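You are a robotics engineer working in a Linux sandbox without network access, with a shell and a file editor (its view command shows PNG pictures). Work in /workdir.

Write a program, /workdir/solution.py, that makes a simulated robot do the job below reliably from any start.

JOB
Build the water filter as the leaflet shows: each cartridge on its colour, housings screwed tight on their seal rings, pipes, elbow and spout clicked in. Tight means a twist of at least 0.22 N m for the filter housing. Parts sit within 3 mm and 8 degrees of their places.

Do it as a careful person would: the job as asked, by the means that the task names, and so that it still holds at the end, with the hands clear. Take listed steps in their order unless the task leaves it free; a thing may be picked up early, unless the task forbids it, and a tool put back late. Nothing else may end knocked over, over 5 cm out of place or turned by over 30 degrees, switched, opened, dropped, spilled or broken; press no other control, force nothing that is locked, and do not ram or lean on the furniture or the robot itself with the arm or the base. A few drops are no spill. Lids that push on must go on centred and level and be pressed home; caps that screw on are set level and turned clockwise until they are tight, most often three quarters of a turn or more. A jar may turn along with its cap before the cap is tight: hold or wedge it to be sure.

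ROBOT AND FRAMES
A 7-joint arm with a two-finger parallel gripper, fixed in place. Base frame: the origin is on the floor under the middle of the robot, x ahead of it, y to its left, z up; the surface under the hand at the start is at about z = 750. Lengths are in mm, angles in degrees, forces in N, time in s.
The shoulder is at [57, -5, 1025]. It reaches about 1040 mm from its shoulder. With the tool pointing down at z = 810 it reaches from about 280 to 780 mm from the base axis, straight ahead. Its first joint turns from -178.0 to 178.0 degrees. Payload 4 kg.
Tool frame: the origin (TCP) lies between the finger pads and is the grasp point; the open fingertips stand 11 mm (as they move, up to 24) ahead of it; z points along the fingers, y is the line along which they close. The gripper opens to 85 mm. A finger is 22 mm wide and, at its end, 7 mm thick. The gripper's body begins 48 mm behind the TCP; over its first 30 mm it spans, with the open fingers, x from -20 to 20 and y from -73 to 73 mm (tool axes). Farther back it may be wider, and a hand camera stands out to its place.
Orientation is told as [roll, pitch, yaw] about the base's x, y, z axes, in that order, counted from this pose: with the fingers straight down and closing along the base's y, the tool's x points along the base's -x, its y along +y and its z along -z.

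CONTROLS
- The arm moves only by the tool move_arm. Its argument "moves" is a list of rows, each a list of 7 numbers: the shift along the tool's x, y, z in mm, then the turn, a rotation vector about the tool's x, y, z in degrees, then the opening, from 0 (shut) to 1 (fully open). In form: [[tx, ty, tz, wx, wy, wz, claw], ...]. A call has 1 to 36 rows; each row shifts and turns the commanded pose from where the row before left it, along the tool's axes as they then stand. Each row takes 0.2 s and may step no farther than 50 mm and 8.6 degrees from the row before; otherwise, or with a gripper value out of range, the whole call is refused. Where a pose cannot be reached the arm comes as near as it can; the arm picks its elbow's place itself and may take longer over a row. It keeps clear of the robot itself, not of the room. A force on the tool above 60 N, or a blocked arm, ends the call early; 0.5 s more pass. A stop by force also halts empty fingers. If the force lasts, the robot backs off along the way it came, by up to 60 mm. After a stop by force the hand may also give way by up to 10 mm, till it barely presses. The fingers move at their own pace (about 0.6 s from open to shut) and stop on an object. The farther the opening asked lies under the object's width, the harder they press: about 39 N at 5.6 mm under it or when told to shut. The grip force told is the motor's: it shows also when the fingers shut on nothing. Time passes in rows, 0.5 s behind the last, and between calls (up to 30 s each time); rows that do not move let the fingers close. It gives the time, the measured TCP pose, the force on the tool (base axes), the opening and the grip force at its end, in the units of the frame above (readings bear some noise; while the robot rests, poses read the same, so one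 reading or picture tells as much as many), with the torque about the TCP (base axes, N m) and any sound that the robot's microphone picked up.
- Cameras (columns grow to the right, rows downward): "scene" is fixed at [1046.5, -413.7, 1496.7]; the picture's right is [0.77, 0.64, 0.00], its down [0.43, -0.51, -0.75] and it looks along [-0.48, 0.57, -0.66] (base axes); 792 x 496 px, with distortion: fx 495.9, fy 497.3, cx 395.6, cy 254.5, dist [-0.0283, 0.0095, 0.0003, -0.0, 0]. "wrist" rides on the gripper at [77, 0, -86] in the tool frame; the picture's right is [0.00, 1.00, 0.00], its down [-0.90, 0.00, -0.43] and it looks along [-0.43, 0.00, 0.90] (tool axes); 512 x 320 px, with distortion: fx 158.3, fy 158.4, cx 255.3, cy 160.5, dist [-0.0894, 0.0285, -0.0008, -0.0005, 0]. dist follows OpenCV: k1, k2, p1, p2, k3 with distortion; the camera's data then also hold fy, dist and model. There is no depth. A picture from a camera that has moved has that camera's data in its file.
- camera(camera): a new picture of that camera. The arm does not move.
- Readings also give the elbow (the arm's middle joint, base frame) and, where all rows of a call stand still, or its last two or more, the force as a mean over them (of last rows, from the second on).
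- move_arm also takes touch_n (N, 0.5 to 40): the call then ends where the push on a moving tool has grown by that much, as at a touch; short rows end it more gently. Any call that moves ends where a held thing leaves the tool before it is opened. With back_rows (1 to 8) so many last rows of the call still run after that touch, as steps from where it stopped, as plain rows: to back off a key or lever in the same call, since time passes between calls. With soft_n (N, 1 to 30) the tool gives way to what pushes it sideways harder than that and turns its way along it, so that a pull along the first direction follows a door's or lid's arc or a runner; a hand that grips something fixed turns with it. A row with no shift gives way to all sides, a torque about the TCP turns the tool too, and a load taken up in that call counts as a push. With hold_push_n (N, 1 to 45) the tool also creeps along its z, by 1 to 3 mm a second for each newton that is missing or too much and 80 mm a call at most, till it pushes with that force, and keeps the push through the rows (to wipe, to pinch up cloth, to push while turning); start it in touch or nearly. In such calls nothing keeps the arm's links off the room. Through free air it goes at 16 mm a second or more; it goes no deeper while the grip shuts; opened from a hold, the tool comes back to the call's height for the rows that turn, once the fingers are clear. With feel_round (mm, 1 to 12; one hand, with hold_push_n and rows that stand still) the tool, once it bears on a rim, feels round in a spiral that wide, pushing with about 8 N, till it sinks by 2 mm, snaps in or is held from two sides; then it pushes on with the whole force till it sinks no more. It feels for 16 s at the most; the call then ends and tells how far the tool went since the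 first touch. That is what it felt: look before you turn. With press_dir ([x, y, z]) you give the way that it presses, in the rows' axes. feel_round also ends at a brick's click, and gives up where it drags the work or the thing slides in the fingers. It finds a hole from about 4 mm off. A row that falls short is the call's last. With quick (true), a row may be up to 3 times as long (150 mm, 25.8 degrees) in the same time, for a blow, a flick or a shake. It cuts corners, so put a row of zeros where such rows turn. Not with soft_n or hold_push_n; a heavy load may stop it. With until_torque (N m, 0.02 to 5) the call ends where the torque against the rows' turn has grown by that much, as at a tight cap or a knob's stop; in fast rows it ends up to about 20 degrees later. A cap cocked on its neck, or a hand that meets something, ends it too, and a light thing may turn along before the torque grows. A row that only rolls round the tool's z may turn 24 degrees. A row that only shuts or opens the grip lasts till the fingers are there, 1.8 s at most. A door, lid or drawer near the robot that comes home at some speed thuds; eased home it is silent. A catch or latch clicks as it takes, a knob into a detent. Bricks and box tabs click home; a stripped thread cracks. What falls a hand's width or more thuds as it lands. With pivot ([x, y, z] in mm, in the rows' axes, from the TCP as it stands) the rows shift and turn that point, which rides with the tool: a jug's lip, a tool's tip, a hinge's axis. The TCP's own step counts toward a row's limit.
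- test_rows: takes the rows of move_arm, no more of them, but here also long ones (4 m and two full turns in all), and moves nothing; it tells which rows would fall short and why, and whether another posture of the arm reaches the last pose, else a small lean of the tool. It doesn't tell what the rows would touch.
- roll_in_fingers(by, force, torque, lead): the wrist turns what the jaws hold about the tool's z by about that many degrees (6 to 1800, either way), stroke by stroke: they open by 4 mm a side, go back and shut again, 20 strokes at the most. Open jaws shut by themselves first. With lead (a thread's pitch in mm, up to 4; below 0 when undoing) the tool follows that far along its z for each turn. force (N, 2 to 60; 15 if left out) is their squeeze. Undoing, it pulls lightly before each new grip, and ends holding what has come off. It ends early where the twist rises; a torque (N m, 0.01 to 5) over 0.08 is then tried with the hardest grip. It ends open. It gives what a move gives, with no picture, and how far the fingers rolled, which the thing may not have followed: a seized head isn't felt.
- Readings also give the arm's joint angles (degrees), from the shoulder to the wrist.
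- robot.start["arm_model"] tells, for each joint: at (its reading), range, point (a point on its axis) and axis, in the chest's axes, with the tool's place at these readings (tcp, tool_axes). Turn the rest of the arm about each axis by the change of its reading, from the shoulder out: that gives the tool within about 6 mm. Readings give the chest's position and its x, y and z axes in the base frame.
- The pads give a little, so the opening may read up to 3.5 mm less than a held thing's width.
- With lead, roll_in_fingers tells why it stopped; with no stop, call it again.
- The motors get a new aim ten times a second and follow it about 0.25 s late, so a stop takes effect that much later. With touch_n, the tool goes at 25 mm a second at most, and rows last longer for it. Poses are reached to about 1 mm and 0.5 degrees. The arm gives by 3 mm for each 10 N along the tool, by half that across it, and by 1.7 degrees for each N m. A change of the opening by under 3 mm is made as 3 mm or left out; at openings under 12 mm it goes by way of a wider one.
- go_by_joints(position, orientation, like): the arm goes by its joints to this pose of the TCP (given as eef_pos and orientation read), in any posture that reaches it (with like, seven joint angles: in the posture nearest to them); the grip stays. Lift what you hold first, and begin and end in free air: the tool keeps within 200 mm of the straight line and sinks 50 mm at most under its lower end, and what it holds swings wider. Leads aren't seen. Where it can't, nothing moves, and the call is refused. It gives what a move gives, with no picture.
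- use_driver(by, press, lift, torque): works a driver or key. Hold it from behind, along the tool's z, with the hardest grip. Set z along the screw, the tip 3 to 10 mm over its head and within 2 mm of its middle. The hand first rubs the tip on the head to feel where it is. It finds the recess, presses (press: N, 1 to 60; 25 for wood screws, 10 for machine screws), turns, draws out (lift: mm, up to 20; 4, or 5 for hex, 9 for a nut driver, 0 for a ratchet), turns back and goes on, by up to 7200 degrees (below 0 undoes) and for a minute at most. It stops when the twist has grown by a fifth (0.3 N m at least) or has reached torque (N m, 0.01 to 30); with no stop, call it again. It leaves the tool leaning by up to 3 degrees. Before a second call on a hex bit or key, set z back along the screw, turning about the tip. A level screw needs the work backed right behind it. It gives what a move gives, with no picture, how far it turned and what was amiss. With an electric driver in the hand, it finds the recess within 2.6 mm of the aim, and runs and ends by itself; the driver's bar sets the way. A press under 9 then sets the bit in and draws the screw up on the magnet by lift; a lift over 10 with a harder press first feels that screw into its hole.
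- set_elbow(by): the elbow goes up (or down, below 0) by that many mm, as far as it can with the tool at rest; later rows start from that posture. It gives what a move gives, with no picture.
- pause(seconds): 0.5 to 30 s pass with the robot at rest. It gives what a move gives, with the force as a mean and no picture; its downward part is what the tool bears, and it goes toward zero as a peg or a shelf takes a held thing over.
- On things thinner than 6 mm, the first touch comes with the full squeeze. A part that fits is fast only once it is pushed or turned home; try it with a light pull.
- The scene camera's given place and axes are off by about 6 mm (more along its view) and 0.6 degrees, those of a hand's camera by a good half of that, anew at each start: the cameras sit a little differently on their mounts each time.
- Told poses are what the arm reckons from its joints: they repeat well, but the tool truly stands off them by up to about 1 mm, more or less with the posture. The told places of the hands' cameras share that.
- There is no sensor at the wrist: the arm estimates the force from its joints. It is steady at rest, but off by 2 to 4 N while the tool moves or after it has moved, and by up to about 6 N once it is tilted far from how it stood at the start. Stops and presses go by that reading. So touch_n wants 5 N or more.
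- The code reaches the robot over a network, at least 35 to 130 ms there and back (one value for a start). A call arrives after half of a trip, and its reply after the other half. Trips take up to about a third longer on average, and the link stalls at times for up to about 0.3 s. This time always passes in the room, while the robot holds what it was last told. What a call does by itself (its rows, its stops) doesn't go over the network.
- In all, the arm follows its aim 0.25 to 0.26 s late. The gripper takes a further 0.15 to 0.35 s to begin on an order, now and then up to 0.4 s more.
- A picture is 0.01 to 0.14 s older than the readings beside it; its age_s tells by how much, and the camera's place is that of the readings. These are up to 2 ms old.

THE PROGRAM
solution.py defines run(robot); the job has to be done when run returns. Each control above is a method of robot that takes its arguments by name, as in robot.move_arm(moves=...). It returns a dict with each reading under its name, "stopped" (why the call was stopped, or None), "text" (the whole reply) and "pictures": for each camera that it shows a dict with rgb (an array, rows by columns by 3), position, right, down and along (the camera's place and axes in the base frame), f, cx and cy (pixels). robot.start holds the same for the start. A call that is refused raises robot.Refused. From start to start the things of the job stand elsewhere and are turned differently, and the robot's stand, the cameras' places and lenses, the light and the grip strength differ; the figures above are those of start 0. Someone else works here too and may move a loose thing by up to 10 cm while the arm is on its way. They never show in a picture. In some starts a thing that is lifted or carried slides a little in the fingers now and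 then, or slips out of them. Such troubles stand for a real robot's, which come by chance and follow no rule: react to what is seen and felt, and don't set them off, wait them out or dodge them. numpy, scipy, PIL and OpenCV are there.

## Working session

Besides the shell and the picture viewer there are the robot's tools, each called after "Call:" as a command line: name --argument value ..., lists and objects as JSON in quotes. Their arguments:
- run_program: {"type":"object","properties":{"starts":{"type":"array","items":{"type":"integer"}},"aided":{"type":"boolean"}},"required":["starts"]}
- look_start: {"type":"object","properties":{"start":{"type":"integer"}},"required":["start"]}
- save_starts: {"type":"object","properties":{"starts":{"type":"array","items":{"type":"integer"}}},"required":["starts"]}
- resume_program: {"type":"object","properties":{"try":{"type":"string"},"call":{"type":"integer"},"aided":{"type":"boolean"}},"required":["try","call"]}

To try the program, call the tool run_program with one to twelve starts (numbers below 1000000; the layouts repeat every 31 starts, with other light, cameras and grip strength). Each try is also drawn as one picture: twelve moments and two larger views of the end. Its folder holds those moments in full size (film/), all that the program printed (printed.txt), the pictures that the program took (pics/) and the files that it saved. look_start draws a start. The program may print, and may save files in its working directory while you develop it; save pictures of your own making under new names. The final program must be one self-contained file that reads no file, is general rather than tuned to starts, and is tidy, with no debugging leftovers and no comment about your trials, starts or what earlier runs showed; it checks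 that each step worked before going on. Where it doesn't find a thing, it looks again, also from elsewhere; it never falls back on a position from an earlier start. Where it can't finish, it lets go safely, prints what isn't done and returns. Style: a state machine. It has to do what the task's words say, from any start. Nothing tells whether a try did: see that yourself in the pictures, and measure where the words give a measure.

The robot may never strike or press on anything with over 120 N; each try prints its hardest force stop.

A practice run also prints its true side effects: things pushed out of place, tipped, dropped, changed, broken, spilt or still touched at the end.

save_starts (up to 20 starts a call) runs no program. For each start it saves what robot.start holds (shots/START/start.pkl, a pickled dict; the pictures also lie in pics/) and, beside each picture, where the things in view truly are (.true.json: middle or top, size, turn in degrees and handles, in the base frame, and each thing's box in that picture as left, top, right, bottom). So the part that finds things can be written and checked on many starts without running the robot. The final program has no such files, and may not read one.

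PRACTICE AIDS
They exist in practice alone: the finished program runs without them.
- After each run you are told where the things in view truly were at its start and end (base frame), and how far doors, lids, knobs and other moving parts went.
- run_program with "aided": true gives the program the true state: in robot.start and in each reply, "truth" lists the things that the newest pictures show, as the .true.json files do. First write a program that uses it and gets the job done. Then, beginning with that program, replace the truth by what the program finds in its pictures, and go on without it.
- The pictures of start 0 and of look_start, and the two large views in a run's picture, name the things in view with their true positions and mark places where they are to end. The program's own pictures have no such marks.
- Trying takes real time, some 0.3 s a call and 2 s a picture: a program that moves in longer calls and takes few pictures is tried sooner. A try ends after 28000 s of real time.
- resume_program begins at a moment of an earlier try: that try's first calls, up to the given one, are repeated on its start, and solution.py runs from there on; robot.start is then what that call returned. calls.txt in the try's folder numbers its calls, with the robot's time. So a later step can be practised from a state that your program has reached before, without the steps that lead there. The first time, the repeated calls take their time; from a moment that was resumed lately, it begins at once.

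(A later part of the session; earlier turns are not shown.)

View /workdir/dev/z.png

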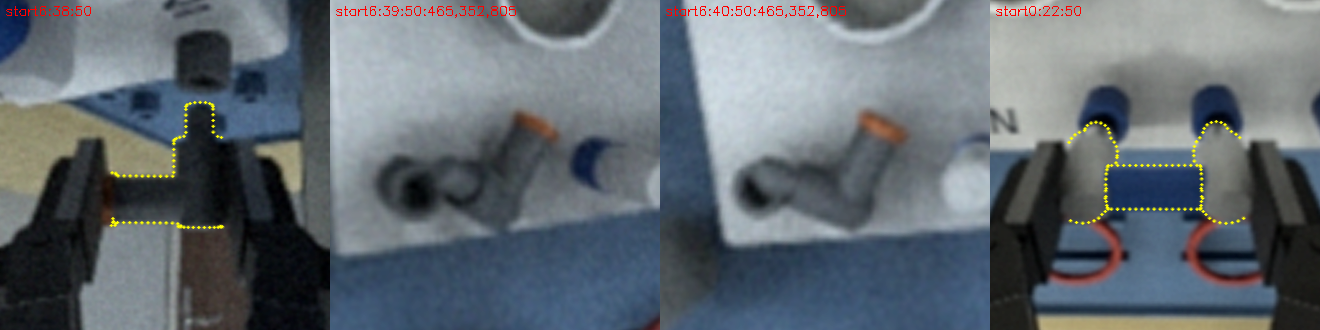

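```bash
cd /workdir; wc -l src/*.py; cat dev/mk.sh; cat dev/hooks.py; cat dev/v1.py
```

```text
   92 src/a_head.py
  114 src/b_shape.py
   46 src/c_parts.py
  216 src/d_view.py
  100 src/d_w_search.py
   65 src/e_hand.py
  227 src/f_arm.py
  113 src/g_kinds.py
  184 src/h_scene.py
  209 src/i_plan.py
   79 src/j_move.py
  456 src/k_machine.py
 1901 total
#!/bin/bash
cd /workdir; cat src/[a-z]_*.py dev/hooks.py "$@" > solution.py; python3 -m py_compile solution.py


# ======== development hooks (not part of the final program)
import pickle,time,builtins,os,traceback,functools
np.set_printoptions(precision=1,suppress=True,linewidth=220)
LOG=open('log.txt','w'); os.makedirs('v',exist_ok=True); G={'n':0,'t':0,'B':None,'tr':[],'t0':time.time()}
START=int(os.getcwd().split('start')[-1].split('_')[0])
def log(*a): builtins.print('%d|%.0f'%(G.get('calls',0),G['t']),*a,file=LOG,flush=True)
def print(*a):
    log('PRINT',*a); G['tr'].append(('%d:'%len(G['B'].done))+' '.join(map(str,a))[:90])
def f1(v): return '['+' '.join('%.1f'%x for x in v)+']'
def dump_scene(name):
    b=G['B']; sc=b.scene
    pickle.dump(dict(base=sc.base,tray=sc.tray,leaflet=sc.leaflet,ground=sc.ground,things=[(KINDS.index(t.kind),t.pose,t.mounted) for t in sc.things],part=sc.things.index(b.part) if b.part in sc.things else None,done=[sc.things.index(t) for t in b.done],
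        order=[KINDS.index(s.kind) for s in b.steps or []],white=b.eye.white,correction=b.eye.correction,told_mount=b.eye.told_mount,kin=b.arm.kinematics.__dict__),open(f'v/{name}.pkl','wb'))
class Spy:
    def __init__(s,r): s._r=r
    def __getattr__(s,n):
        f=getattr(s._r,n)
        if n in('start','Refused'): return f
        def g(**k):
            r=f(**k); G['calls']=G.get('calls',0)+1
            if n!='camera':
                G['t']=r['t']; o={a:b for a,b in k.items() if a not in('moves','position','orientation','like','press_dir','seconds')}
                log('   .',n[:4],len(k.get('moves',[])),o or '','p',f1(r['eef_pos']),'F',f1(r.get('mean force',r['wrist_force'])),'Mz %.2f w %.1f'%(r['wrist_torque'][2],r['grip_width']),r['stopped'] or '',r.get('heard',''),
                    [l for l in r['text'].split('\n') if 'fe' in l or 'short' in l] if 'feel_round' in k or 'short' in r['text'] else '')
            return r
        return g
def wrap_(cls,name,after):
    f=getattr(cls,name)
    @functools.wraps(f)
    def g(s,*a,**k):
        r=f(s,*a,**k); after(s,r,*a,**k); return r
    setattr(cls,name,g)
def saved(s,v):
    G['n']+=1; v.n=G['n']; d={k:getattr(v,k) for k in('told','pose','tool','width','rgb','focus','centre','lens','white')}; b=G['B']
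    d['state']=G.get('state'); d['base']=b.scene.base; d['things']=[(KINDS.index(t.kind),t.pose) for t in b.scene.things]; d['part']=b.scene.things.index(b.part) if b.part in b.scene.things else None
    if b.mover.load: d['load']=(KINDS.index(b.mover.carried.kind),b.grip)
    pickle.dump(d,open('v/%d.pkl'%v.n,'wb')); log('  view',v.n)
wrap_(Eye,'look',saved)
wrap_(Eye,'calibrate',lambda s,r,*a:log(' cal',untwist(s.correction)))
wrap_(Scene,'measure',lambda s,r,t,*a,**k:(t is G['B'].part or r.support<.55 or k) and log(' measure',t.kind.name,'%.2f/%d'%(r.support,r.sought),'moved',f1(apply(r.pose,t.kind.shape.middle)-t.middle),'at',f1(apply(r.pose,t.kind.shape.middle)),'up',np.round(r.pose[2,:3],2).tolist()))
wrap_(Scene,'refit_base',lambda s,r,*a,**k:log(' base %.2f/%d'%(r.support,r.sought),np.round(untwist(inverse(s.base)@r.pose),2).tolist()))
wrap_(Scene,'search',lambda s,r,k,*a:log(' search',k.name,[f1(t.middle) for t in s.loose(k)],'MISSING'*s.missing(k)))
wrap_(Builder,'seen_at_seat',lambda s,r,*a:log(' atseat %.2f/%d'%(r[0].support,r[0].sought),f1(r[1])))
_refit=Scene.refit
def refit(s,t,views,slack=(3,3,2,6,6,6),*a):
    r=_refit(s,t,views,slack,*a)
    if slack[0]==0.7: log(' near %.2f/%d'%(r.support,r.sought),f1(apply(r.pose,t.kind.shape.middle)-t.middle))
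    return r
Scene.refit=refit
_fp=fit_pose
def fit_pose(shape,guess,views,slack,*a,**k):
    r=_fp(shape,guess,views,slack,*a,**k)
    if slack is HELD or slack is SLID: G.setdefault('fits',[]).append((r.support,r.sought))
    return r
_ex=Builder.examine_load
def ex(s):
    g=s.grip; G['fits']=[]; v=_ex(s); P=shift(0,0,fingertip(s.arm.width)-6); F=G['fits']
    log(' inhand %.2f/%d'%F[0],'loose %.2f'%max(F[1:])[0] if F[1:] else '','SLID' if g is not s.grip else '',f1(untwist(inverse(P)@s.mover.load.pose@inverse(g)@P))); return v
Builder.examine_load=ex
def planned(s,tr,*a):
    dump_scene('plan%d'%G['n'])
    if tr.thing is None: return log(' plan NONE')
    A=tr.thing.pose@tr.twin@tr.grasp.pose; B=tr.place.pose@tr.grasp.pose
    log(' plan',tr.thing.kind.name,'final' if tr.place.final else 'socket' if tr.place.entry else 'park','cost %.1f w%d gc%.1f lean %d>%d'%(tr.cost,tr.grasp.width,tr.grasp.cost,angle_between(A[:3,2],-Z),angle_between(B[:3,2],-Z)),'r %d>%d'%(np.hypot(*A[:2,3]),np.hypot(*B[:2,3])))
wrap_(Planner,'plan',planned)
for st in State:
    if hasattr(Builder,st.name.lower()):
        def mk(n,f):
            def g(s):
                G['state']=n; log(n.upper(),len(s.done),s.step.kind.name if s.steps and len(s.done)<len(s.steps) else '','real %d'%(time.time()-G['t0']))
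                if n=='next_step':
                    dump_scene('step%d'%len(s.done))
                    if 'hook' in G and G['hook'](s): return State.END
                return f(s)
            return g
        setattr(Builder,st.name.lower(),mk(st.name.lower(),getattr(Builder,st.name.lower())))
def run(robot):
    b=G['B']=Builder(Spy(robot))
    try: b.run()
    except Exception: log(traceback.format_exc()); builtins.print(traceback.format_exc()[-600:])
    builtins.print('done %d t=%d real=%d'%(len(b.done),G['t'],time.time()-G['t0']),' | '.join(G['tr']))
G['hook']=lambda s:len(s.done)>=4
```

```bash
cd /workdir; cat src/a_head.py src/b_shape.py src/c_parts.py
```

```text
"""Build the three-stage water filter of the leaflet.

The hand camera finds every part by its colours and its shape, and measures it again in the fingers.
A state machine takes the parts in the leaflet's order: pipes, elbow, seal rings, cartridges, housings, spout.
Lengths are in mm, angles in degrees, forces in N. A pose is a 4 x 4 matrix in the robot's base frame.
"""
from collections import namedtuple
from copy import copy
from dataclasses import dataclass, field
from enum import Enum, auto
from itertools import combinations, permutations, product, takewhile

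import cv2
import numpy as np
from scipy.optimize import least_squares
from scipy.spatial import KDTree
from scipy.spatial.transform import Rotation

cv2.setNumThreads(1)

# ---------------------------------------------------------------------------------------------- poses

X, Y, Z = np.eye(3)


def unit(v):
    v = np.asarray(v, float)
    return v / np.maximum(np.linalg.norm(v, axis=-1, keepdims=True), 1e-9)


def pose(rotation=np.eye(3), position=(0, 0, 0)):
    out = np.eye(4)
    out[:3, :3], out[:3, 3] = rotation, position
    return out


def shift(x, y=None, z=None):
    return pose(position=x if y is None else (x, y, z))


def turn(axis, angle):
    return pose(Rotation.from_rotvec(unit(axis) * angle, degrees=True).as_matrix())


def twist(six):
    """The pose given by a shift and a rotation vector."""
    return pose(cv2.Rodrigues(np.radians(six[3:6]))[0], six[:3])


def untwist(T):
    return np.r_[T[:3, 3], Rotation.from_matrix(T[:3, :3]).as_rotvec(degrees=True)]


def inverse(T):
    return pose(T[:3, :3].T, -T[:3, :3].T @ T[:3, 3])


def apply(T, points):
    return np.asarray(points, float) @ T[:3, :3].T + T[:3, 3]


def about(point, T):
    """The motion T, carried out about a point instead of the origin."""
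    return shift(point) @ T @ shift(-np.asarray(point, float))


def angle_between(a, b):
    return float(np.degrees(np.arccos(np.clip(unit(a) @ unit(b), -1, 1))))


def aligning(a, b):
    """The smallest turn that takes direction a to direction b."""
    axis = np.cross(a, b)
    return turn(axis if np.linalg.norm(axis) > 1e-9 else np.cross(a, [0.6, 0.48, 0.64]), angle_between(a, b))


def bearing(v):
    return float(np.degrees(np.arctan2(v[1], v[0])))


def heading(angle):
    return np.array([np.cos(np.radians(angle)), np.sin(np.radians(angle)), 0.0])


def wrap(angle):
    return (angle + 180) % 360 - 180


def ramp(value, zero, one):
    return np.clip((value - zero) / (one - zero), 0, 1)


# ---------------------------------------------------------------------------------------------- shapes

WHITE, PALE, GREY, BLACK, CHROME, BLUE, GREEN, RED, SLATE, GROUND, SHADE, CLEAR = range(12)
NOTHING = -1

Rod = namedtuple('Rod', 'start end radius colour bore', defaults=[0.0])


def post(low, high, radius, colour, bore=0.0, at=(0, 0)):
    return Rod((*at, low), (*at, high), radius, colour, bore)


class Shape:
    """A solid made of coloured rods and tubes; blocks are points on further convex pieces, which only take up room."""

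    def __init__(self, rods, blocks=(), backdrop=NOTHING):
        self.rods, self.backdrop = rods, backdrop
        self.start = np.array([rod.start for rod in rods], float)
        span = np.array([rod.end for rod in rods], float) - self.start
        self.length, self.axis = np.linalg.norm(span, axis=1), unit(span)
        self.radius, self.colour, self.bore = (np.array(column) for column in list(zip(*rods))[2:])
        self.pieces = [self.mantle(i, 4.0) for i in range(len(rods))] + list(blocks)
        self.skin = np.vstack(self.pieces)
        self.middle = (self.skin.min(0) + self.skin.max(0)) / 2
        self.reach = np.linalg.norm(self.skin - self.middle, axis=1).max()

    def circle(self, index, radius, spacing):
        """Radial directions round a rod, about `spacing` apart at that radius."""
        axis = self.axis[index]
        u = unit(np.cross(axis, X if abs(axis[0]) < 0.9 else Y))
        angles = np.linspace(0, 2 * np.pi, 4 * max(2, round(np.pi * radius / spacing / 2)), endpoint=False)
        return np.outer(np.cos(angles), u) + np.outer(np.sin(angles), np.cross(axis, u))

    def mantle(self, index, spacing):
        """Points on a rod's surface."""
        rod = self.rods[index]
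        line = np.linspace(rod.start, rod.end, 2 + int(self.length[index] / spacing / 1.5))
        points = [line[:, None] + rod.radius * self.circle(index, rod.radius, spacing)]
        for radius in np.arange(rod.radius - spacing, rod.bore - 1, -spacing):
            points.append(line[[0, -1], None] + radius * self.circle(index, radius, spacing))
        return np.vstack([ring.reshape(-1, 3) for ring in points])

    def distance(self, points):
        """The distance of points from the solid; negative inside."""
        offset = np.asarray(points)[:, None] - self.start
        along = np.einsum('nmk,mk->nm', offset, self.axis)
        radial = np.sqrt(np.maximum(np.einsum('nmk,nmk->nm', offset, offset) - along ** 2, 0))
        across = np.maximum(radial - self.radius, np.where(self.bore > 0, self.bore - radial, -np.inf))
        beyond = np.maximum(-along, along - self.length)
        outside = np.hypot(np.maximum(across, 0), np.maximum(beyond, 0))
        return (outside + np.minimum(np.maximum(across, beyond), 0)).min(1)

    def cast(self, eye, rays):
        """How far unit rays from the eye go until they hit, and the colour that they hit."""
        offset = eye - self.start
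        height = np.einsum('mk,mk->m', offset, self.axis)
        offset = offset - height[:, None] * self.axis
        climb = rays @ self.axis.T
        climb = np.where(np.abs(climb) < 1e-6, 1e-6, climb)
        ends = -height / climb, (self.length - height) / climb
        square = np.maximum(1 - climb ** 2, 1e-9)
        nearest = -(rays @ offset.T) / square
        miss = np.einsum('mk,mk->m', offset, offset) - nearest ** 2 * square

        def crossing(radius):
            half = np.sqrt(np.maximum(radius ** 2 - miss, 0) / square)
            return nearest - half, nearest + half

        (near, far), (bore_near, bore_far) = crossing(self.radius), crossing(self.bore)
        enter, leave = np.maximum(near, np.minimum(*ends)), np.minimum(far, np.maximum(*ends))
        hollow = (self.bore > 0) & (enter > bore_near) & (enter < bore_far)
        enter = np.where(hollow, bore_far, enter)
        enter = np.where((enter < leave) & (enter > 0), enter, np.inf)
        rows, first = np.arange(len(rays)), enter.argmin(1)
        depth = enter[rows, first]
        colour = np.where(hollow[rows, first], SHADE, self.colour[first])
        return depth, np.where(np.isfinite(depth), colour, self.backdrop)

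    def contours(self, eye, spacing):
        """Points on the rods' rims and flanks as seen from the eye, with tangents and the rods' colours."""
        points, tangents, colours = [], [], []

        def add(new, tangent, colour):
            points.append(new)
            tangents.append(np.broadcast_to(tangent, new.shape))
            colours.append(np.full(len(new), colour))

        for i, rod in enumerate(self.rods):
            start, axis, length = self.start[i], self.axis[i], self.length[i]
            for radius in (rod.radius, rod.bore) if rod.bore else (rod.radius,):
                ring = self.circle(i, radius, spacing)
                for along in (0, length):
                    add(start + along * axis + radius * ring, np.cross(axis, ring), rod.colour)
            toward = (eye - start) - axis * ((eye - start) @ axis)
            cosine = rod.radius / max(np.linalg.norm(toward), 1e-6)
            if cosine < 1:
                count = max(1, round(length * np.linalg.norm(toward) / np.linalg.norm(eye - start) / spacing))
                line = start + np.outer((np.arange(count) + 0.5) / count * length, axis)
                for side in (-1, 1):
                    out = unit(toward) * cosine + side * np.cross(axis, unit(toward)) * np.sqrt(1 - cosine ** 2)
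                    add(line + rod.radius * out, axis, rod.colour)
        return np.vstack(points), np.vstack(tangents), np.concatenate(colours)


def lattice(xs, ys, zs):
    return np.stack(np.meshgrid(xs, ys, zs, indexing='ij'), -1).reshape(-1, 3).astype(float)


def outline(half_x, half_y, z, spacing):
    """Points round a level rectangle."""
    xs, ys = (np.linspace(-half, half, 2 + int(2 * half / spacing)) for half in (half_x, half_y))
    return np.vstack([lattice(xs, [-half_y, half_y], [z]), lattice([-half_x, half_x], ys[1:-1], [z])])


# ---------------------------------------------------------------------------------------------- the kit

TABLE_Z, TRAY_Z = 749.7, 754.7

# The base's frame lies under its middle, with x from IN to OUT and the sockets on the -y side.
DECK, SOCKET_TOP, NECK_TOP = 36.0, 50.0, 53.0
BASE_HALF = np.array([155.0, 64.0])
PIPE_SEATS, INLET, OUTLET = ((-42.5, -42), (42.5, -42)), (-132, -42), (132, -42)
NECKS = ((-85, 22), (0, 22), (85, 22))
STEM, STEM_RADIUS = 11.0, 4.2

PORTS = ([post(DECK, SOCKET_TOP, 8.6, BLUE, 4.6, (x + dx, y)) for x, y in PIPE_SEATS for dx in (-20, 20)]
         + [post(DECK, SOCKET_TOP, 8.5, GREY, 4.9, at) for at in (INLET, OUTLET)]
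         + [post(DECK, NECK_TOP, 23.5, WHITE, 20.1, at) for at in NECKS])
BASE = Shape(PORTS + [post(DECK, DECK + 0.1, port.bore, SHADE, at=port.start[:2]) for port in PORTS], backdrop=WHITE,
             blocks=[np.vstack([lattice(np.linspace(-155, 155, 45), np.linspace(-64, 64, 19), [DECK])]
                               + [outline(*BASE_HALF, z, 7) for z in (0, 9, 18, 27)])])

# The tray's frame lies on its floor, with the rails for the rings on the -y side.
TRAY_HALF, RAIL_TOP = np.array([370.0, 160.0]), 9.4
TRAY = Shape([post(0, 11, 8.5, SLATE, 4.8, at) for at in ((-245, 115), (-205, 115), (-245, 45), (-205, 45), (-305, 95))]
             + [post(0, 36, 13.5, SLATE, 10.5, (315, 125))]
             + [Rod((x - 31, y, 7), (x + 31, y, 7), 2, SLATE) for x in (-95, 0, 95) for y in (-104, -72)]
             + [Rod((-368, y, 4), (368, y, 4), 3, SLATE) for y in (-158, 158)]
             + [Rod((x, -158, 4), (x, 158, 4), 3, SLATE) for x in (-368, 368)])

# The leaflet's frame lies on the table under the middle of its lower edge; it leans back toward +y.
LEAFLET_HALF, LEAFLET_LENGTH, LEAFLET_LEAN = 210.0, 297.0, turn(X, -27)
LEAFLET = apply(LEAFLET_LEAN, lattice(np.linspace(-LEAFLET_HALF, LEAFLET_HALF, 43), [0], np.linspace(0, LEAFLET_LENGTH, 31)))
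LEAFLET_STAND = lattice(np.linspace(-150, 150, 16), np.linspace(20, 190, 10), [3])

# Each part's frame lies at its lowest point, with z up as it is mounted.
PIPE = Shape([rod for x in (-20, 20) for rod in (post(0, STEM, STEM_RADIUS, PALE, at=(x, 0)),
                                                post(STEM, 34, 7.9, PALE, at=(x, 0)), post(34, 37, 6.6, PALE, at=(x, 0)))]
             + [Rod((-13, 0, 29.2), (13, 0, 29.2), 6.2, BLUE)])
ELBOW = Shape([post(0, STEM, STEM_RADIUS, GREY), post(STEM, 34, 7.9, GREY), post(34, 37, 6.6, GREY),
               Rod((0, 0, 29), (-25.5, 0, 29), 7, GREY), Rod((-25.5, 0, 29), (-29, 0, 29), 7.9, RED)])
HOOK = [(0, 25 * np.cos(a) - 25, 113.5 + 25 * np.sin(a)) for a in np.linspace(0, np.pi, 9)] + [(0, -50, 107.5)]
SPOUT = Shape([post(0, 12, STEM_RADIUS, CHROME), post(12, 39, 8.6, CHROME), post(39, 113.5, 4.6, CHROME)]
              + [Rod(start, end, 4.6, CHROME) for start, end in zip(HOOK, HOOK[1:])])
RING = Shape([post(0.4, 4.6, 29, RED, 24.3)])
SEDIMENT, CARBON, MINERAL = (Shape([post(0, 99, 19.3, colour, 4.6)]) for colour in (PALE, BLACK, GREEN))
HOUSING = Shape([post(0, 8, 27.6, BLUE, 24.5), post(8, 99.5, 26.8, CLEAR, 24.5), post(99.5, 103.5, 27.4, BLUE),
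                 post(103.5, 127, 16.9, BLUE)])
```

```bash
cd /workdir; cat src/d_view.py src/d_w_search.py src/e_hand.py
```

```text
# ---------------------------------------------------------------------------------------------- pictures

TRAY_TINT, WOOD_TINT = np.array([-0.215, 0.215, -0.60]), np.array([0.095, -0.30, -0.32])


def tints(rgb):
    """Per pixel: log red/green, log blue/green and log brightness."""
    logs = np.log(cv2.GaussianBlur(rgb.astype(np.float32), (0, 0), 0.6) + 4)
    return np.dstack([logs[..., 0] - logs[..., 1], logs[..., 2] - logs[..., 1], logs.mean(2)])


def white_point(tint):
    """The tint that white has in a picture, judged by the tray and the table; None if neither shows."""
    pixels = tint[::2, ::2].reshape(-1, 3)
    pixels = pixels[pixels[:, 2] > 3.6]
    guesses, counts = [], []
    for known in (TRAY_TINT, WOOD_TINT):
        guess, near = known + [-0.04, 0.03, 0], []
        for width in (0.14, 0.1, 0.07, 0.05):
            near = pixels[np.linalg.norm(pixels[:, :2] - guess[:2], axis=1) < width]
            if len(near):
                guess = np.median(near, axis=0)
        if len(near) > 600:
            guesses.append(guess - known)
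            counts.append(np.sqrt(len(near)))
    return np.average(guesses, axis=0, weights=counts) if guesses else None


class View:
    """A picture with its camera model and, per pixel, how well it matches each colour."""

    def __init__(self, picture, white=None):
        self.told = pose(np.array([picture['right'], picture['down'], picture['along']]).T, picture['position'])
        self.told[:3, :3] = Rotation.from_matrix(self.told[:3, :3]).as_matrix()
        self.pose = self.told
        self.focus = np.array([picture['f'], picture.get('fy', picture['f'])])
        self.centre = np.array([picture['cx'], picture['cy']])
        self.lens = np.array(picture.get('dist', np.zeros(5)), float)
        self.rgb = np.array(picture['rgb'], np.uint8)
        self.free = np.ones(self.rgb.shape[:2], np.uint8)
        tint = tints(self.rgb)
        self.white = white_point(tint)
        if self.white is None:
            self.white = np.array([-0.04, 0.03, 5.0]) if white is None else white
        elif white is not None:
            self.white = np.r_[white[:2], (white[2] + self.white[2]) / 2]
        red, blue, light = np.moveaxis(tint - self.white.astype(np.float32), 2, 0)
        hue = np.hypot(red, blue + 0.02)
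        neutral = ramp(hue, 0.22, 0.12)
        slate = ramp(np.hypot(red - TRAY_TINT[0], blue - TRAY_TINT[1]), 0.14, 0.08)
        wood = ramp(np.hypot(red - WOOD_TINT[0], blue - WOOD_TINT[1]), 0.14, 0.08)
        self.match = {
            WHITE: neutral * ramp(light, -0.85, -0.45),
            PALE: neutral * ramp(light, -1.4, -1.0),
            GREY: neutral * ramp(light, -1.6, -1.3) * ramp(light, -0.15, -0.45),
            BLACK: ramp(hue, 0.27, 0.17) * ramp(light, -0.8, -1.05),
            CHROME: np.maximum(ramp(hue, 0.24, 0.12) * ramp(light, -1.2, -0.7), ramp(light, -0.12, 0.1) * (1 - wood)),
            BLUE: ramp(blue, 0.28, 0.42),
            GREEN: ramp(red, -0.12, -0.28) * ramp(blue, 0.08, -0.08),
            RED: ramp(red, 0.14, 0.32),
            SLATE: slate,
            GROUND: np.maximum(slate, wood),
            SHADE: ramp(light, -0.1, -1.2),
        }

    def project(self, points, camera=None):
        """The pixels of points; those that the lens cannot show land far outside the picture."""
        camera = self.pose if camera is None else camera
        local = (points - camera[:3, 3]) @ camera[:3, :3]
        depth = np.maximum(local[..., 2], 1e-3)
        x, y = np.clip(local[..., 0] / depth, -3, 3), np.clip(local[..., 1] / depth, -3, 3)
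        k1, k2, p1, p2, k3 = self.lens
        rr = x * x + y * y
        capped = np.minimum(rr, 3.6)
        scale = 1 + capped * (k1 + capped * (k2 + capped * k3))
        return np.stack([x * scale + 2 * p1 * x * y + p2 * (rr + 2 * x * x),
                         y * scale + 2 * p2 * x * y + p1 * (rr + 2 * y * y)], -1) * self.focus + self.centre

    def rays(self, pixels):
        matrix = np.array([[self.focus[0], 0, self.centre[0]], [0, self.focus[1], self.centre[1]], [0, 0, 1]])
        flat = cv2.undistortPointsIter(np.reshape(pixels, (-1, 1, 2)).astype(float), matrix, self.lens, None, None,
                                       (cv2.TERM_CRITERIA_COUNT, 12, 0))[:, 0]
        return unit(np.c_[flat, np.ones(len(flat))]) @ self.pose[:3, :3].T

    @staticmethod
    def sample(image, pixels):
        """An image's values at an array (rows, columns, 2) of pixels; zero outside it."""
        return cv2.remap(image, pixels.astype(np.float32), None, cv2.INTER_LINEAR)

    def shows(self, pixels):
        return self.sample(self.free, pixels) > 0

    def without(self, pieces):
        """The same view with the pixels left out that convex pieces (arrays of points) cover."""
        view = copy(self)
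        view.free = self.free.copy()
        for points in pieces:
            points = points[(points - self.pose[:3, 3]) @ self.pose[:3, 2] > 5]
            if len(points):
                outline = cv2.convexHull(np.int32(self.project(points) * 8))
                cv2.fillConvexPoly(view.free, outline, 0, shift=3)
                cv2.polylines(view.free, [outline], True, 0, 2, shift=3)
        return view


# ---------------------------------------------------------------------------------------------- fitting

Edges = namedtuple('Edges', 'view points pixels normals weights colours sought')
Fit = namedtuple('Fit', 'pose support sought')  # support: the share of the sought edges that was found in place


def visible_contours(view, shape, T):
    """Points where the shape's colour should end in a view: places, pixels, outward normals and colours."""
    eye = apply(inverse(T), view.pose[:3, 3])
    pixel_size = np.linalg.norm(eye - shape.middle) / view.focus[0]
    points, tangents, colours = shape.contours(eye, max(2.0 * pixel_size, shape.reach / 40))
    depth = np.linalg.norm(points - eye, axis=1)
    aside = unit(np.cross(tangents, points - eye)) * (depth / view.focus[0])[:, None]
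    probes = [shape.cast(eye, unit(points + step * aside - eye))[1] for step in (-1.5, -0.4, 0.4, 1.5)]
    keep = (probes[0] == probes[1]) & (probes[2] == probes[3]) & (probes[1] != probes[2])
    keep &= shape.cast(eye, unit(points - eye))[0] > depth - 3
    flip = probes[2] == colours
    keep &= (flip | (probes[1] == colours)) & (colours < SHADE)
    beyond = np.where(flip, probes[1], probes[2])[keep]
    aside = np.where(flip[:, None], -aside, aside)[keep]
    points, tangents, colours = points[keep], tangents[keep], colours[keep]
    world = apply(T, points)
    pixels = view.project(world)
    along = unit(view.project(apply(T, points + 0.1 * tangents)) - pixels)
    normals = along[:, ::-1] * [1, -1]
    normals *= np.sign(((view.project(apply(T, points + aside)) - pixels) * normals).sum(1))[:, None]
    keep = np.ones(len(points), bool)
    if len(points):
        keep = view.shows(pixels[:, None] + normals[:, None] * [[-2], [2]]).all(1)
    return points[keep], pixels[keep], normals[keep], colours[keep], beyond[keep]


def find_edges(view, shape, T, reach):
    """Search across the shape's expected contours, up to `reach` pixels, for the true ones."""
    points, pixels, normals, colours, beyond = visible_contours(view, shape, T)
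    if not len(points):
        return Edges(view, points, pixels, normals, np.zeros(0), colours, colours)
    steps = np.arange(-2 * reach - 6, 2 * reach + 7) / 2
    lines = pixels[:, None] + steps[None, :, None] * normals[:, None]
    along = normals[:, None, ::-1] * [1, -1]
    image = view.rgb.astype(np.float32) / np.exp(view.white[2])
    if CHROME in shape.colour:
        image *= 0.55 / (image.mean(2, keepdims=True) + 0.02)  # highlights would outshine the true edges
    profile = sum(view.sample(image, lines + side * along) for side in (-0.8, 0, 0.8)) / 3
    change = np.zeros_like(profile)
    change[:, 1:-1] = profile[:, 2:] - profile[:, :-2]
    grey = change.mean(2, keepdims=True)
    slope = np.sqrt(grey[..., 0] ** 2 + 4 * ((change - grey) ** 2).sum(2))
    inside = np.zeros(lines.shape[:2], np.float32)
    for colour in np.unique(colours):
        inside[colours == colour] = view.sample(view.match[colour], lines[colours == colour])
    if (beyond == SHADE).any():
        inside[beyond == SHADE] = 1 - view.sample(view.match[SHADE], lines[beyond == SHADE])
    drop = cv2.filter2D(inside, -1, np.array([[1, 1, 1, 1, 0, 0, 0, -1, -1, -1, -1]], np.float32) / 4)
    score = np.sqrt(slope) * np.maximum(drop, 0) * view.shows(lines) * (np.abs(steps) <= reach)
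    best = (score * np.exp(-0.5 * (steps / reach) ** 2)).argmax(1)
    rows = np.arange(len(points))
    best = np.clip(best, 3, len(steps) - 4)
    strength = score[rows, best]
    best += slope[rows[:, None], best[:, None] + np.arange(-2, 3)].argmax(1) - 2
    before, peak, after = (slope[rows, best + k] for k in (-1, 0, 1))
    offset = steps[best] + 0.25 * np.clip((before - after) / np.minimum(before - 2 * peak + after, -1e-6), -1, 1)
    weights = ramp(strength, 0.02, 0.15)
    seen = weights > 0
    found = pixels + offset[:, None] * normals
    return Edges(view, points[seen], found[seen], normals[seen], weights[seen], colours[seen], colours)


def edge_errors(edges, T, camera=None):
    return ((edges.view.project(apply(T, edges.points), camera) - edges.pixels) * edges.normals).sum(1)


def softened(errors, scale):
    """Errors whose squares grow only slowly beyond `scale`, so that false edges count little."""
    return np.sign(errors) * scale * np.sqrt(np.log1p((errors / scale) ** 2))


def fit_pose(shape, guess, views, slack, reaches=(6, 5, 4, 3, 2, 2), frame=None, nudge=np.zeros(6)):
    """Fit a shape to its edges in the views.

    slack tells how far the pose is expected to differ from the guess: shifts along and turns about the axes of
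    `frame` (by default level, at the shape's middle). The search begins `nudge` away from the guess.
    """
    frame = shift(apply(guess, shape.middle)) if frame is None else frame
    relative, slack = inverse(frame) @ guess, np.r_[slack, 0.15]
    state = np.r_[nudge, 0.0]  # the last entry is how much wider than the shape its picture is, in pixels
    found = []

    def errors(state):
        T = frame @ twist(state) @ relative
        return np.concatenate([edge_errors(edges, T) + state[6] for edges in found])

    for reach in reaches:
        found = [find_edges(view, shape, frame @ twist(state) @ relative, reach) for view in views]
        weights = np.concatenate([edges.weights for edges in found])
        if len(weights) < 6:
            return Fit(guess, 0.0, sum(len(edges.sought) for edges in found))
        for _ in range(3):
            now = errors(state)
            slopes = np.array([(errors(state + step) - now) / 0.05 for step in 0.05 * np.eye(7)]).T
            trust = weights / (1 + (now / (0.25 * reach)) ** 2) / 0.6 ** 2
            stiffness = (slopes.T * trust) @ slopes + np.diag(slack ** -2.0)
            state = state - np.linalg.solve(stiffness, (slopes.T * trust) @ now + state / slack ** 2)
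    agreeing = np.bincount(np.concatenate([edges.colours for edges in found]),
                           np.sqrt(weights) * (np.abs(errors(state)) < 1.0), CLEAR)
    sought = np.bincount(np.concatenate([edges.sought for edges in found]), minlength=CLEAR)
    overall = agreeing.sum() / sought.sum()
    weakest = ((agreeing + 3 * overall) / (sought + 3)).min()
    return Fit(frame @ twist(state) @ relative, float(np.sqrt(overall * weakest)), int(sought.sum()))


# ---------------------------------------------------------------------------------------------- searching

Marks = namedtuple('Marks', 'points colour wanted')
Guess = namedtuple('Guess', 'score pose')


class Evidence:
    """How well the views agree that a colour is at the places of a level grid, at any height."""

    LEVEL, COARSE = 6.0, 4

    def __init__(self, views, centre, half, step=3.0):
        self.views, self.step = views, step
        self.cells = int(np.ceil(2 * half / step / self.COARSE))
        self.size = self.cells * self.COARSE
        self.corner = np.asarray(centre)[:2] - step * (self.size - 1) / 2
        self.known = {}

    def layer(self, colour, level):
        if (colour, level) not in self.known:
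            ticks = (np.arange(self.cells) * self.COARSE + (self.COARSE - 1) / 2) * self.step
            points = lattice(ticks + self.corner[0], ticks + self.corner[1], [level * self.LEVEL]).reshape(self.cells, -1, 3)
            total, weight = np.zeros((2, self.size, self.size), np.float32)
            for view in self.views:
                nearness = (300 / np.linalg.norm(points - view.pose[:3, 3], axis=2)) ** 4
                fine = cv2.resize(np.dstack([view.project(points), nearness]).astype(np.float32), (self.size, self.size))
                trust = fine[..., 2] * view.shows(fine[..., :2])
                total += trust * view.sample(view.match[colour], fine[..., :2])
                weight += trust
            self.known[colour, level] = total / np.maximum(weight, 1e-6)
        return self.known[colour, level]

    def scores(self, pattern, yaw):
        """How well a pattern of marks, turned by yaw, fits with its origin at each place of the grid."""
        score = np.ones((self.size, self.size), np.float32)
        for marks in pattern:
            total = np.zeros_like(score)
            points = apply(turn(Z, yaw), marks.points) / [self.step, self.step, self.LEVEL]
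            for i, j, level in np.rint(points).astype(int):
                to, source = (tuple(slice(max(0, k), max(0, self.size + min(0, k))) for k in (sign * i, sign * j)) for sign in (-1, 1))
                total[to] += self.layer(marks.colour, level)[source]
            score *= total / len(points) if marks.wanted else 1 - total / len(points)
        return score

    def search(self, pattern, yaws, count=1, apart=20.0):
        """The best guesses, some way apart, for the pattern's pose."""
        best, best_yaw = np.zeros((2, self.size, self.size), np.float32)
        for yaw in yaws:
            score = self.scores(pattern, yaw)
            best_yaw[score > best] = yaw
            best = np.maximum(best, score)
        guesses = []
        for _ in range(count):
            i, j = np.unravel_index(best.argmax(), best.shape)
            place = shift(*(self.corner + self.step * np.array([i, j])), 0) @ turn(Z, best_yaw[i, j])
            guesses.append(Guess(float(best[i, j]), place))
            cv2.circle(best, (int(j), int(i)), int(apart / self.step), 0, -1)
        return guesses


def thinned(points, count):
    """A few of the points, spread out evenly."""
    chosen, gap = [], np.linalg.norm(points - points.mean(0), axis=1)
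    for _ in range(min(count, len(points))):
        chosen.append(points[gap.argmax()])
        gap = np.minimum(gap, np.linalg.norm(points - chosen[-1], axis=1)) if len(chosen) > 1 else np.linalg.norm(points - chosen[0], axis=1)
    return np.array(chosen)


def pattern_of(shape, rest):
    """Marks for a shape that rests in a pose: its colours within it, and its main colour absent round it."""
    cores = {}
    for i, rod in enumerate(shape.rods):
        line = np.linspace(rod.start, rod.end, 3 + 2 * int(shape.length[i] / 8))[1:-1]
        if rod.radius > 12:
            middle = (rod.radius + rod.bore) / 2 if rod.bore else 0.7 * rod.radius
            line = (line[:, None] + middle * shape.circle(i, middle, 10)).reshape(-1, 3)
        if rod.colour != CLEAR and not (rod.bore and CLEAR in shape.colour):
            cores.setdefault(rod.colour, []).append(apply(rest, line))
    pattern = [Marks(thinned(np.vstack(lines), 20), colour, True) for colour, lines in cores.items()]
    main = max(pattern, key=lambda marks: len(marks.points))
    ticks = np.arange(-shape.reach - 15, shape.reach + 15, 2.0)
    plane = lattice(ticks, ticks, [np.median(main.points[:, 2])])
    gap = KDTree(apply(rest, shape.skin)[:, :2]).query(plane[:, :2])[0]
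    outside = shape.distance(apply(inverse(rest), plane)) > 0
    return pattern + [Marks(thinned(plane[(gap > 8) & (gap < 11) & outside], 20), GROUND, True)]


def resting(shape, orientation, floor):
    """The shape's pose when it rests in an orientation on a floor, with its middle over the origin."""
    lowest = apply(orientation, shape.skin)[:, 2].min()
    return shift(*-apply(orientation, shape.middle)[:2], floor - lowest) @ orientation


def best_views(views, point, count):
    """The nearest views that show a point."""
    showing = [view for view in views if view.shows(view.project(np.array([[point]]))).all()]
    return sorted(showing, key=lambda view: np.linalg.norm(view.pose[:3, 3] - point))[:count]


# ---------------------------------------------------------------------------------------------- the hand

FULL_WIDTH = 85.0


def fingertip(width):
    """How far the fingertips stand ahead of the TCP: the fingers swing forward as they close."""
    return 11 + 0.95 * (np.sqrt(57.15 ** 2 - (width / 2 - 4.9) ** 2) - 43.04)


def finger_boxes(width):
    """Boxes (lowest corner, highest corner) round both fingers in the tool frame; the pads come first."""
    half, tip = width / 2, fingertip(width)
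    boxes = []
    for x, inner, outer, back, front in (
            (11, half, half + 7.5, tip - 20, tip),
            (11, half, half + 12, tip - 38, tip - 20),
            (14, half + 2, half + 22, tip - 46, tip - 34),
            (20, half + 2, half + 32, tip - 60, tip - 42),
            (20, min(half + 2, 0.5 * half + 6), max(half + 32, 58 + 0.3 * half), -95, tip - 60)):
        boxes += [((-x, inner, back), (x, outer, front)), ((-x, -outer, back), (x, -inner, front))]
    return np.array(boxes)


BODY_BOXES = np.array([
    ((-22, -38, -100), (22, 38, -60)),       # palm
    ((-40, -42, -150), (40, 42, -96)),       # gripper housing
    ((-47, -47, -340), (47, 47, -140)),      # wrist
    ((60, -22, -122), (100, 22, -78)),       # hand camera
    ((30, -15, -140), (80, 15, -102)),       # its bracket
    ((30, -48, -200), (90, 48, -143)),       # sensor head on the wrist
    ((-60, -26, -140), (-30, 26, -88)),      # block opposite the camera
], float)


def hand_boxes(width):
    return np.vstack([finger_boxes(width), BODY_BOXES])


BOX_MARGINS = np.repeat([1.0, 2.0, 3.0, 4.0, 5.0, 8.0], [2, 2, 2, 2, 2, len(BODY_BOXES)])


def box_corners(boxes):
    picks = np.array([[i, j, k] for i in (0, 1) for j in (0, 1) for k in (0, 1)])
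    return boxes[:, picks, np.arange(3)]


def box_distance(boxes, points):
    """The distance from each box to the nearest of the points; negative if one is inside."""
    if not len(points):
        return np.full(len(boxes), np.inf)
    gap = np.maximum(boxes[:, None, 0] - points, points - boxes[:, None, 1])
    return (np.linalg.norm(np.maximum(gap, 0), axis=2) + np.minimum(gap.max(2), 0)).min(1)


def mask_hand(view, tool, width):
    """Mark the pixels that the hand covers."""
    view.free[:] = 1
    for corners in box_corners(np.vstack([finger_boxes(width), BODY_BOXES[:1]])):
        points = np.vstack([(corners[:, None] * (1 - k) + corners * k).reshape(-1, 3) for k in (0, 0.25, 0.5)])
        outline = cv2.convexHull(np.int32(view.project(apply(tool, points)) * 8))
        cv2.fillConvexPoly(view.free, outline, 0, shift=3)
    view.free = cv2.erode(view.free, np.ones((3, 3), np.uint8))
```

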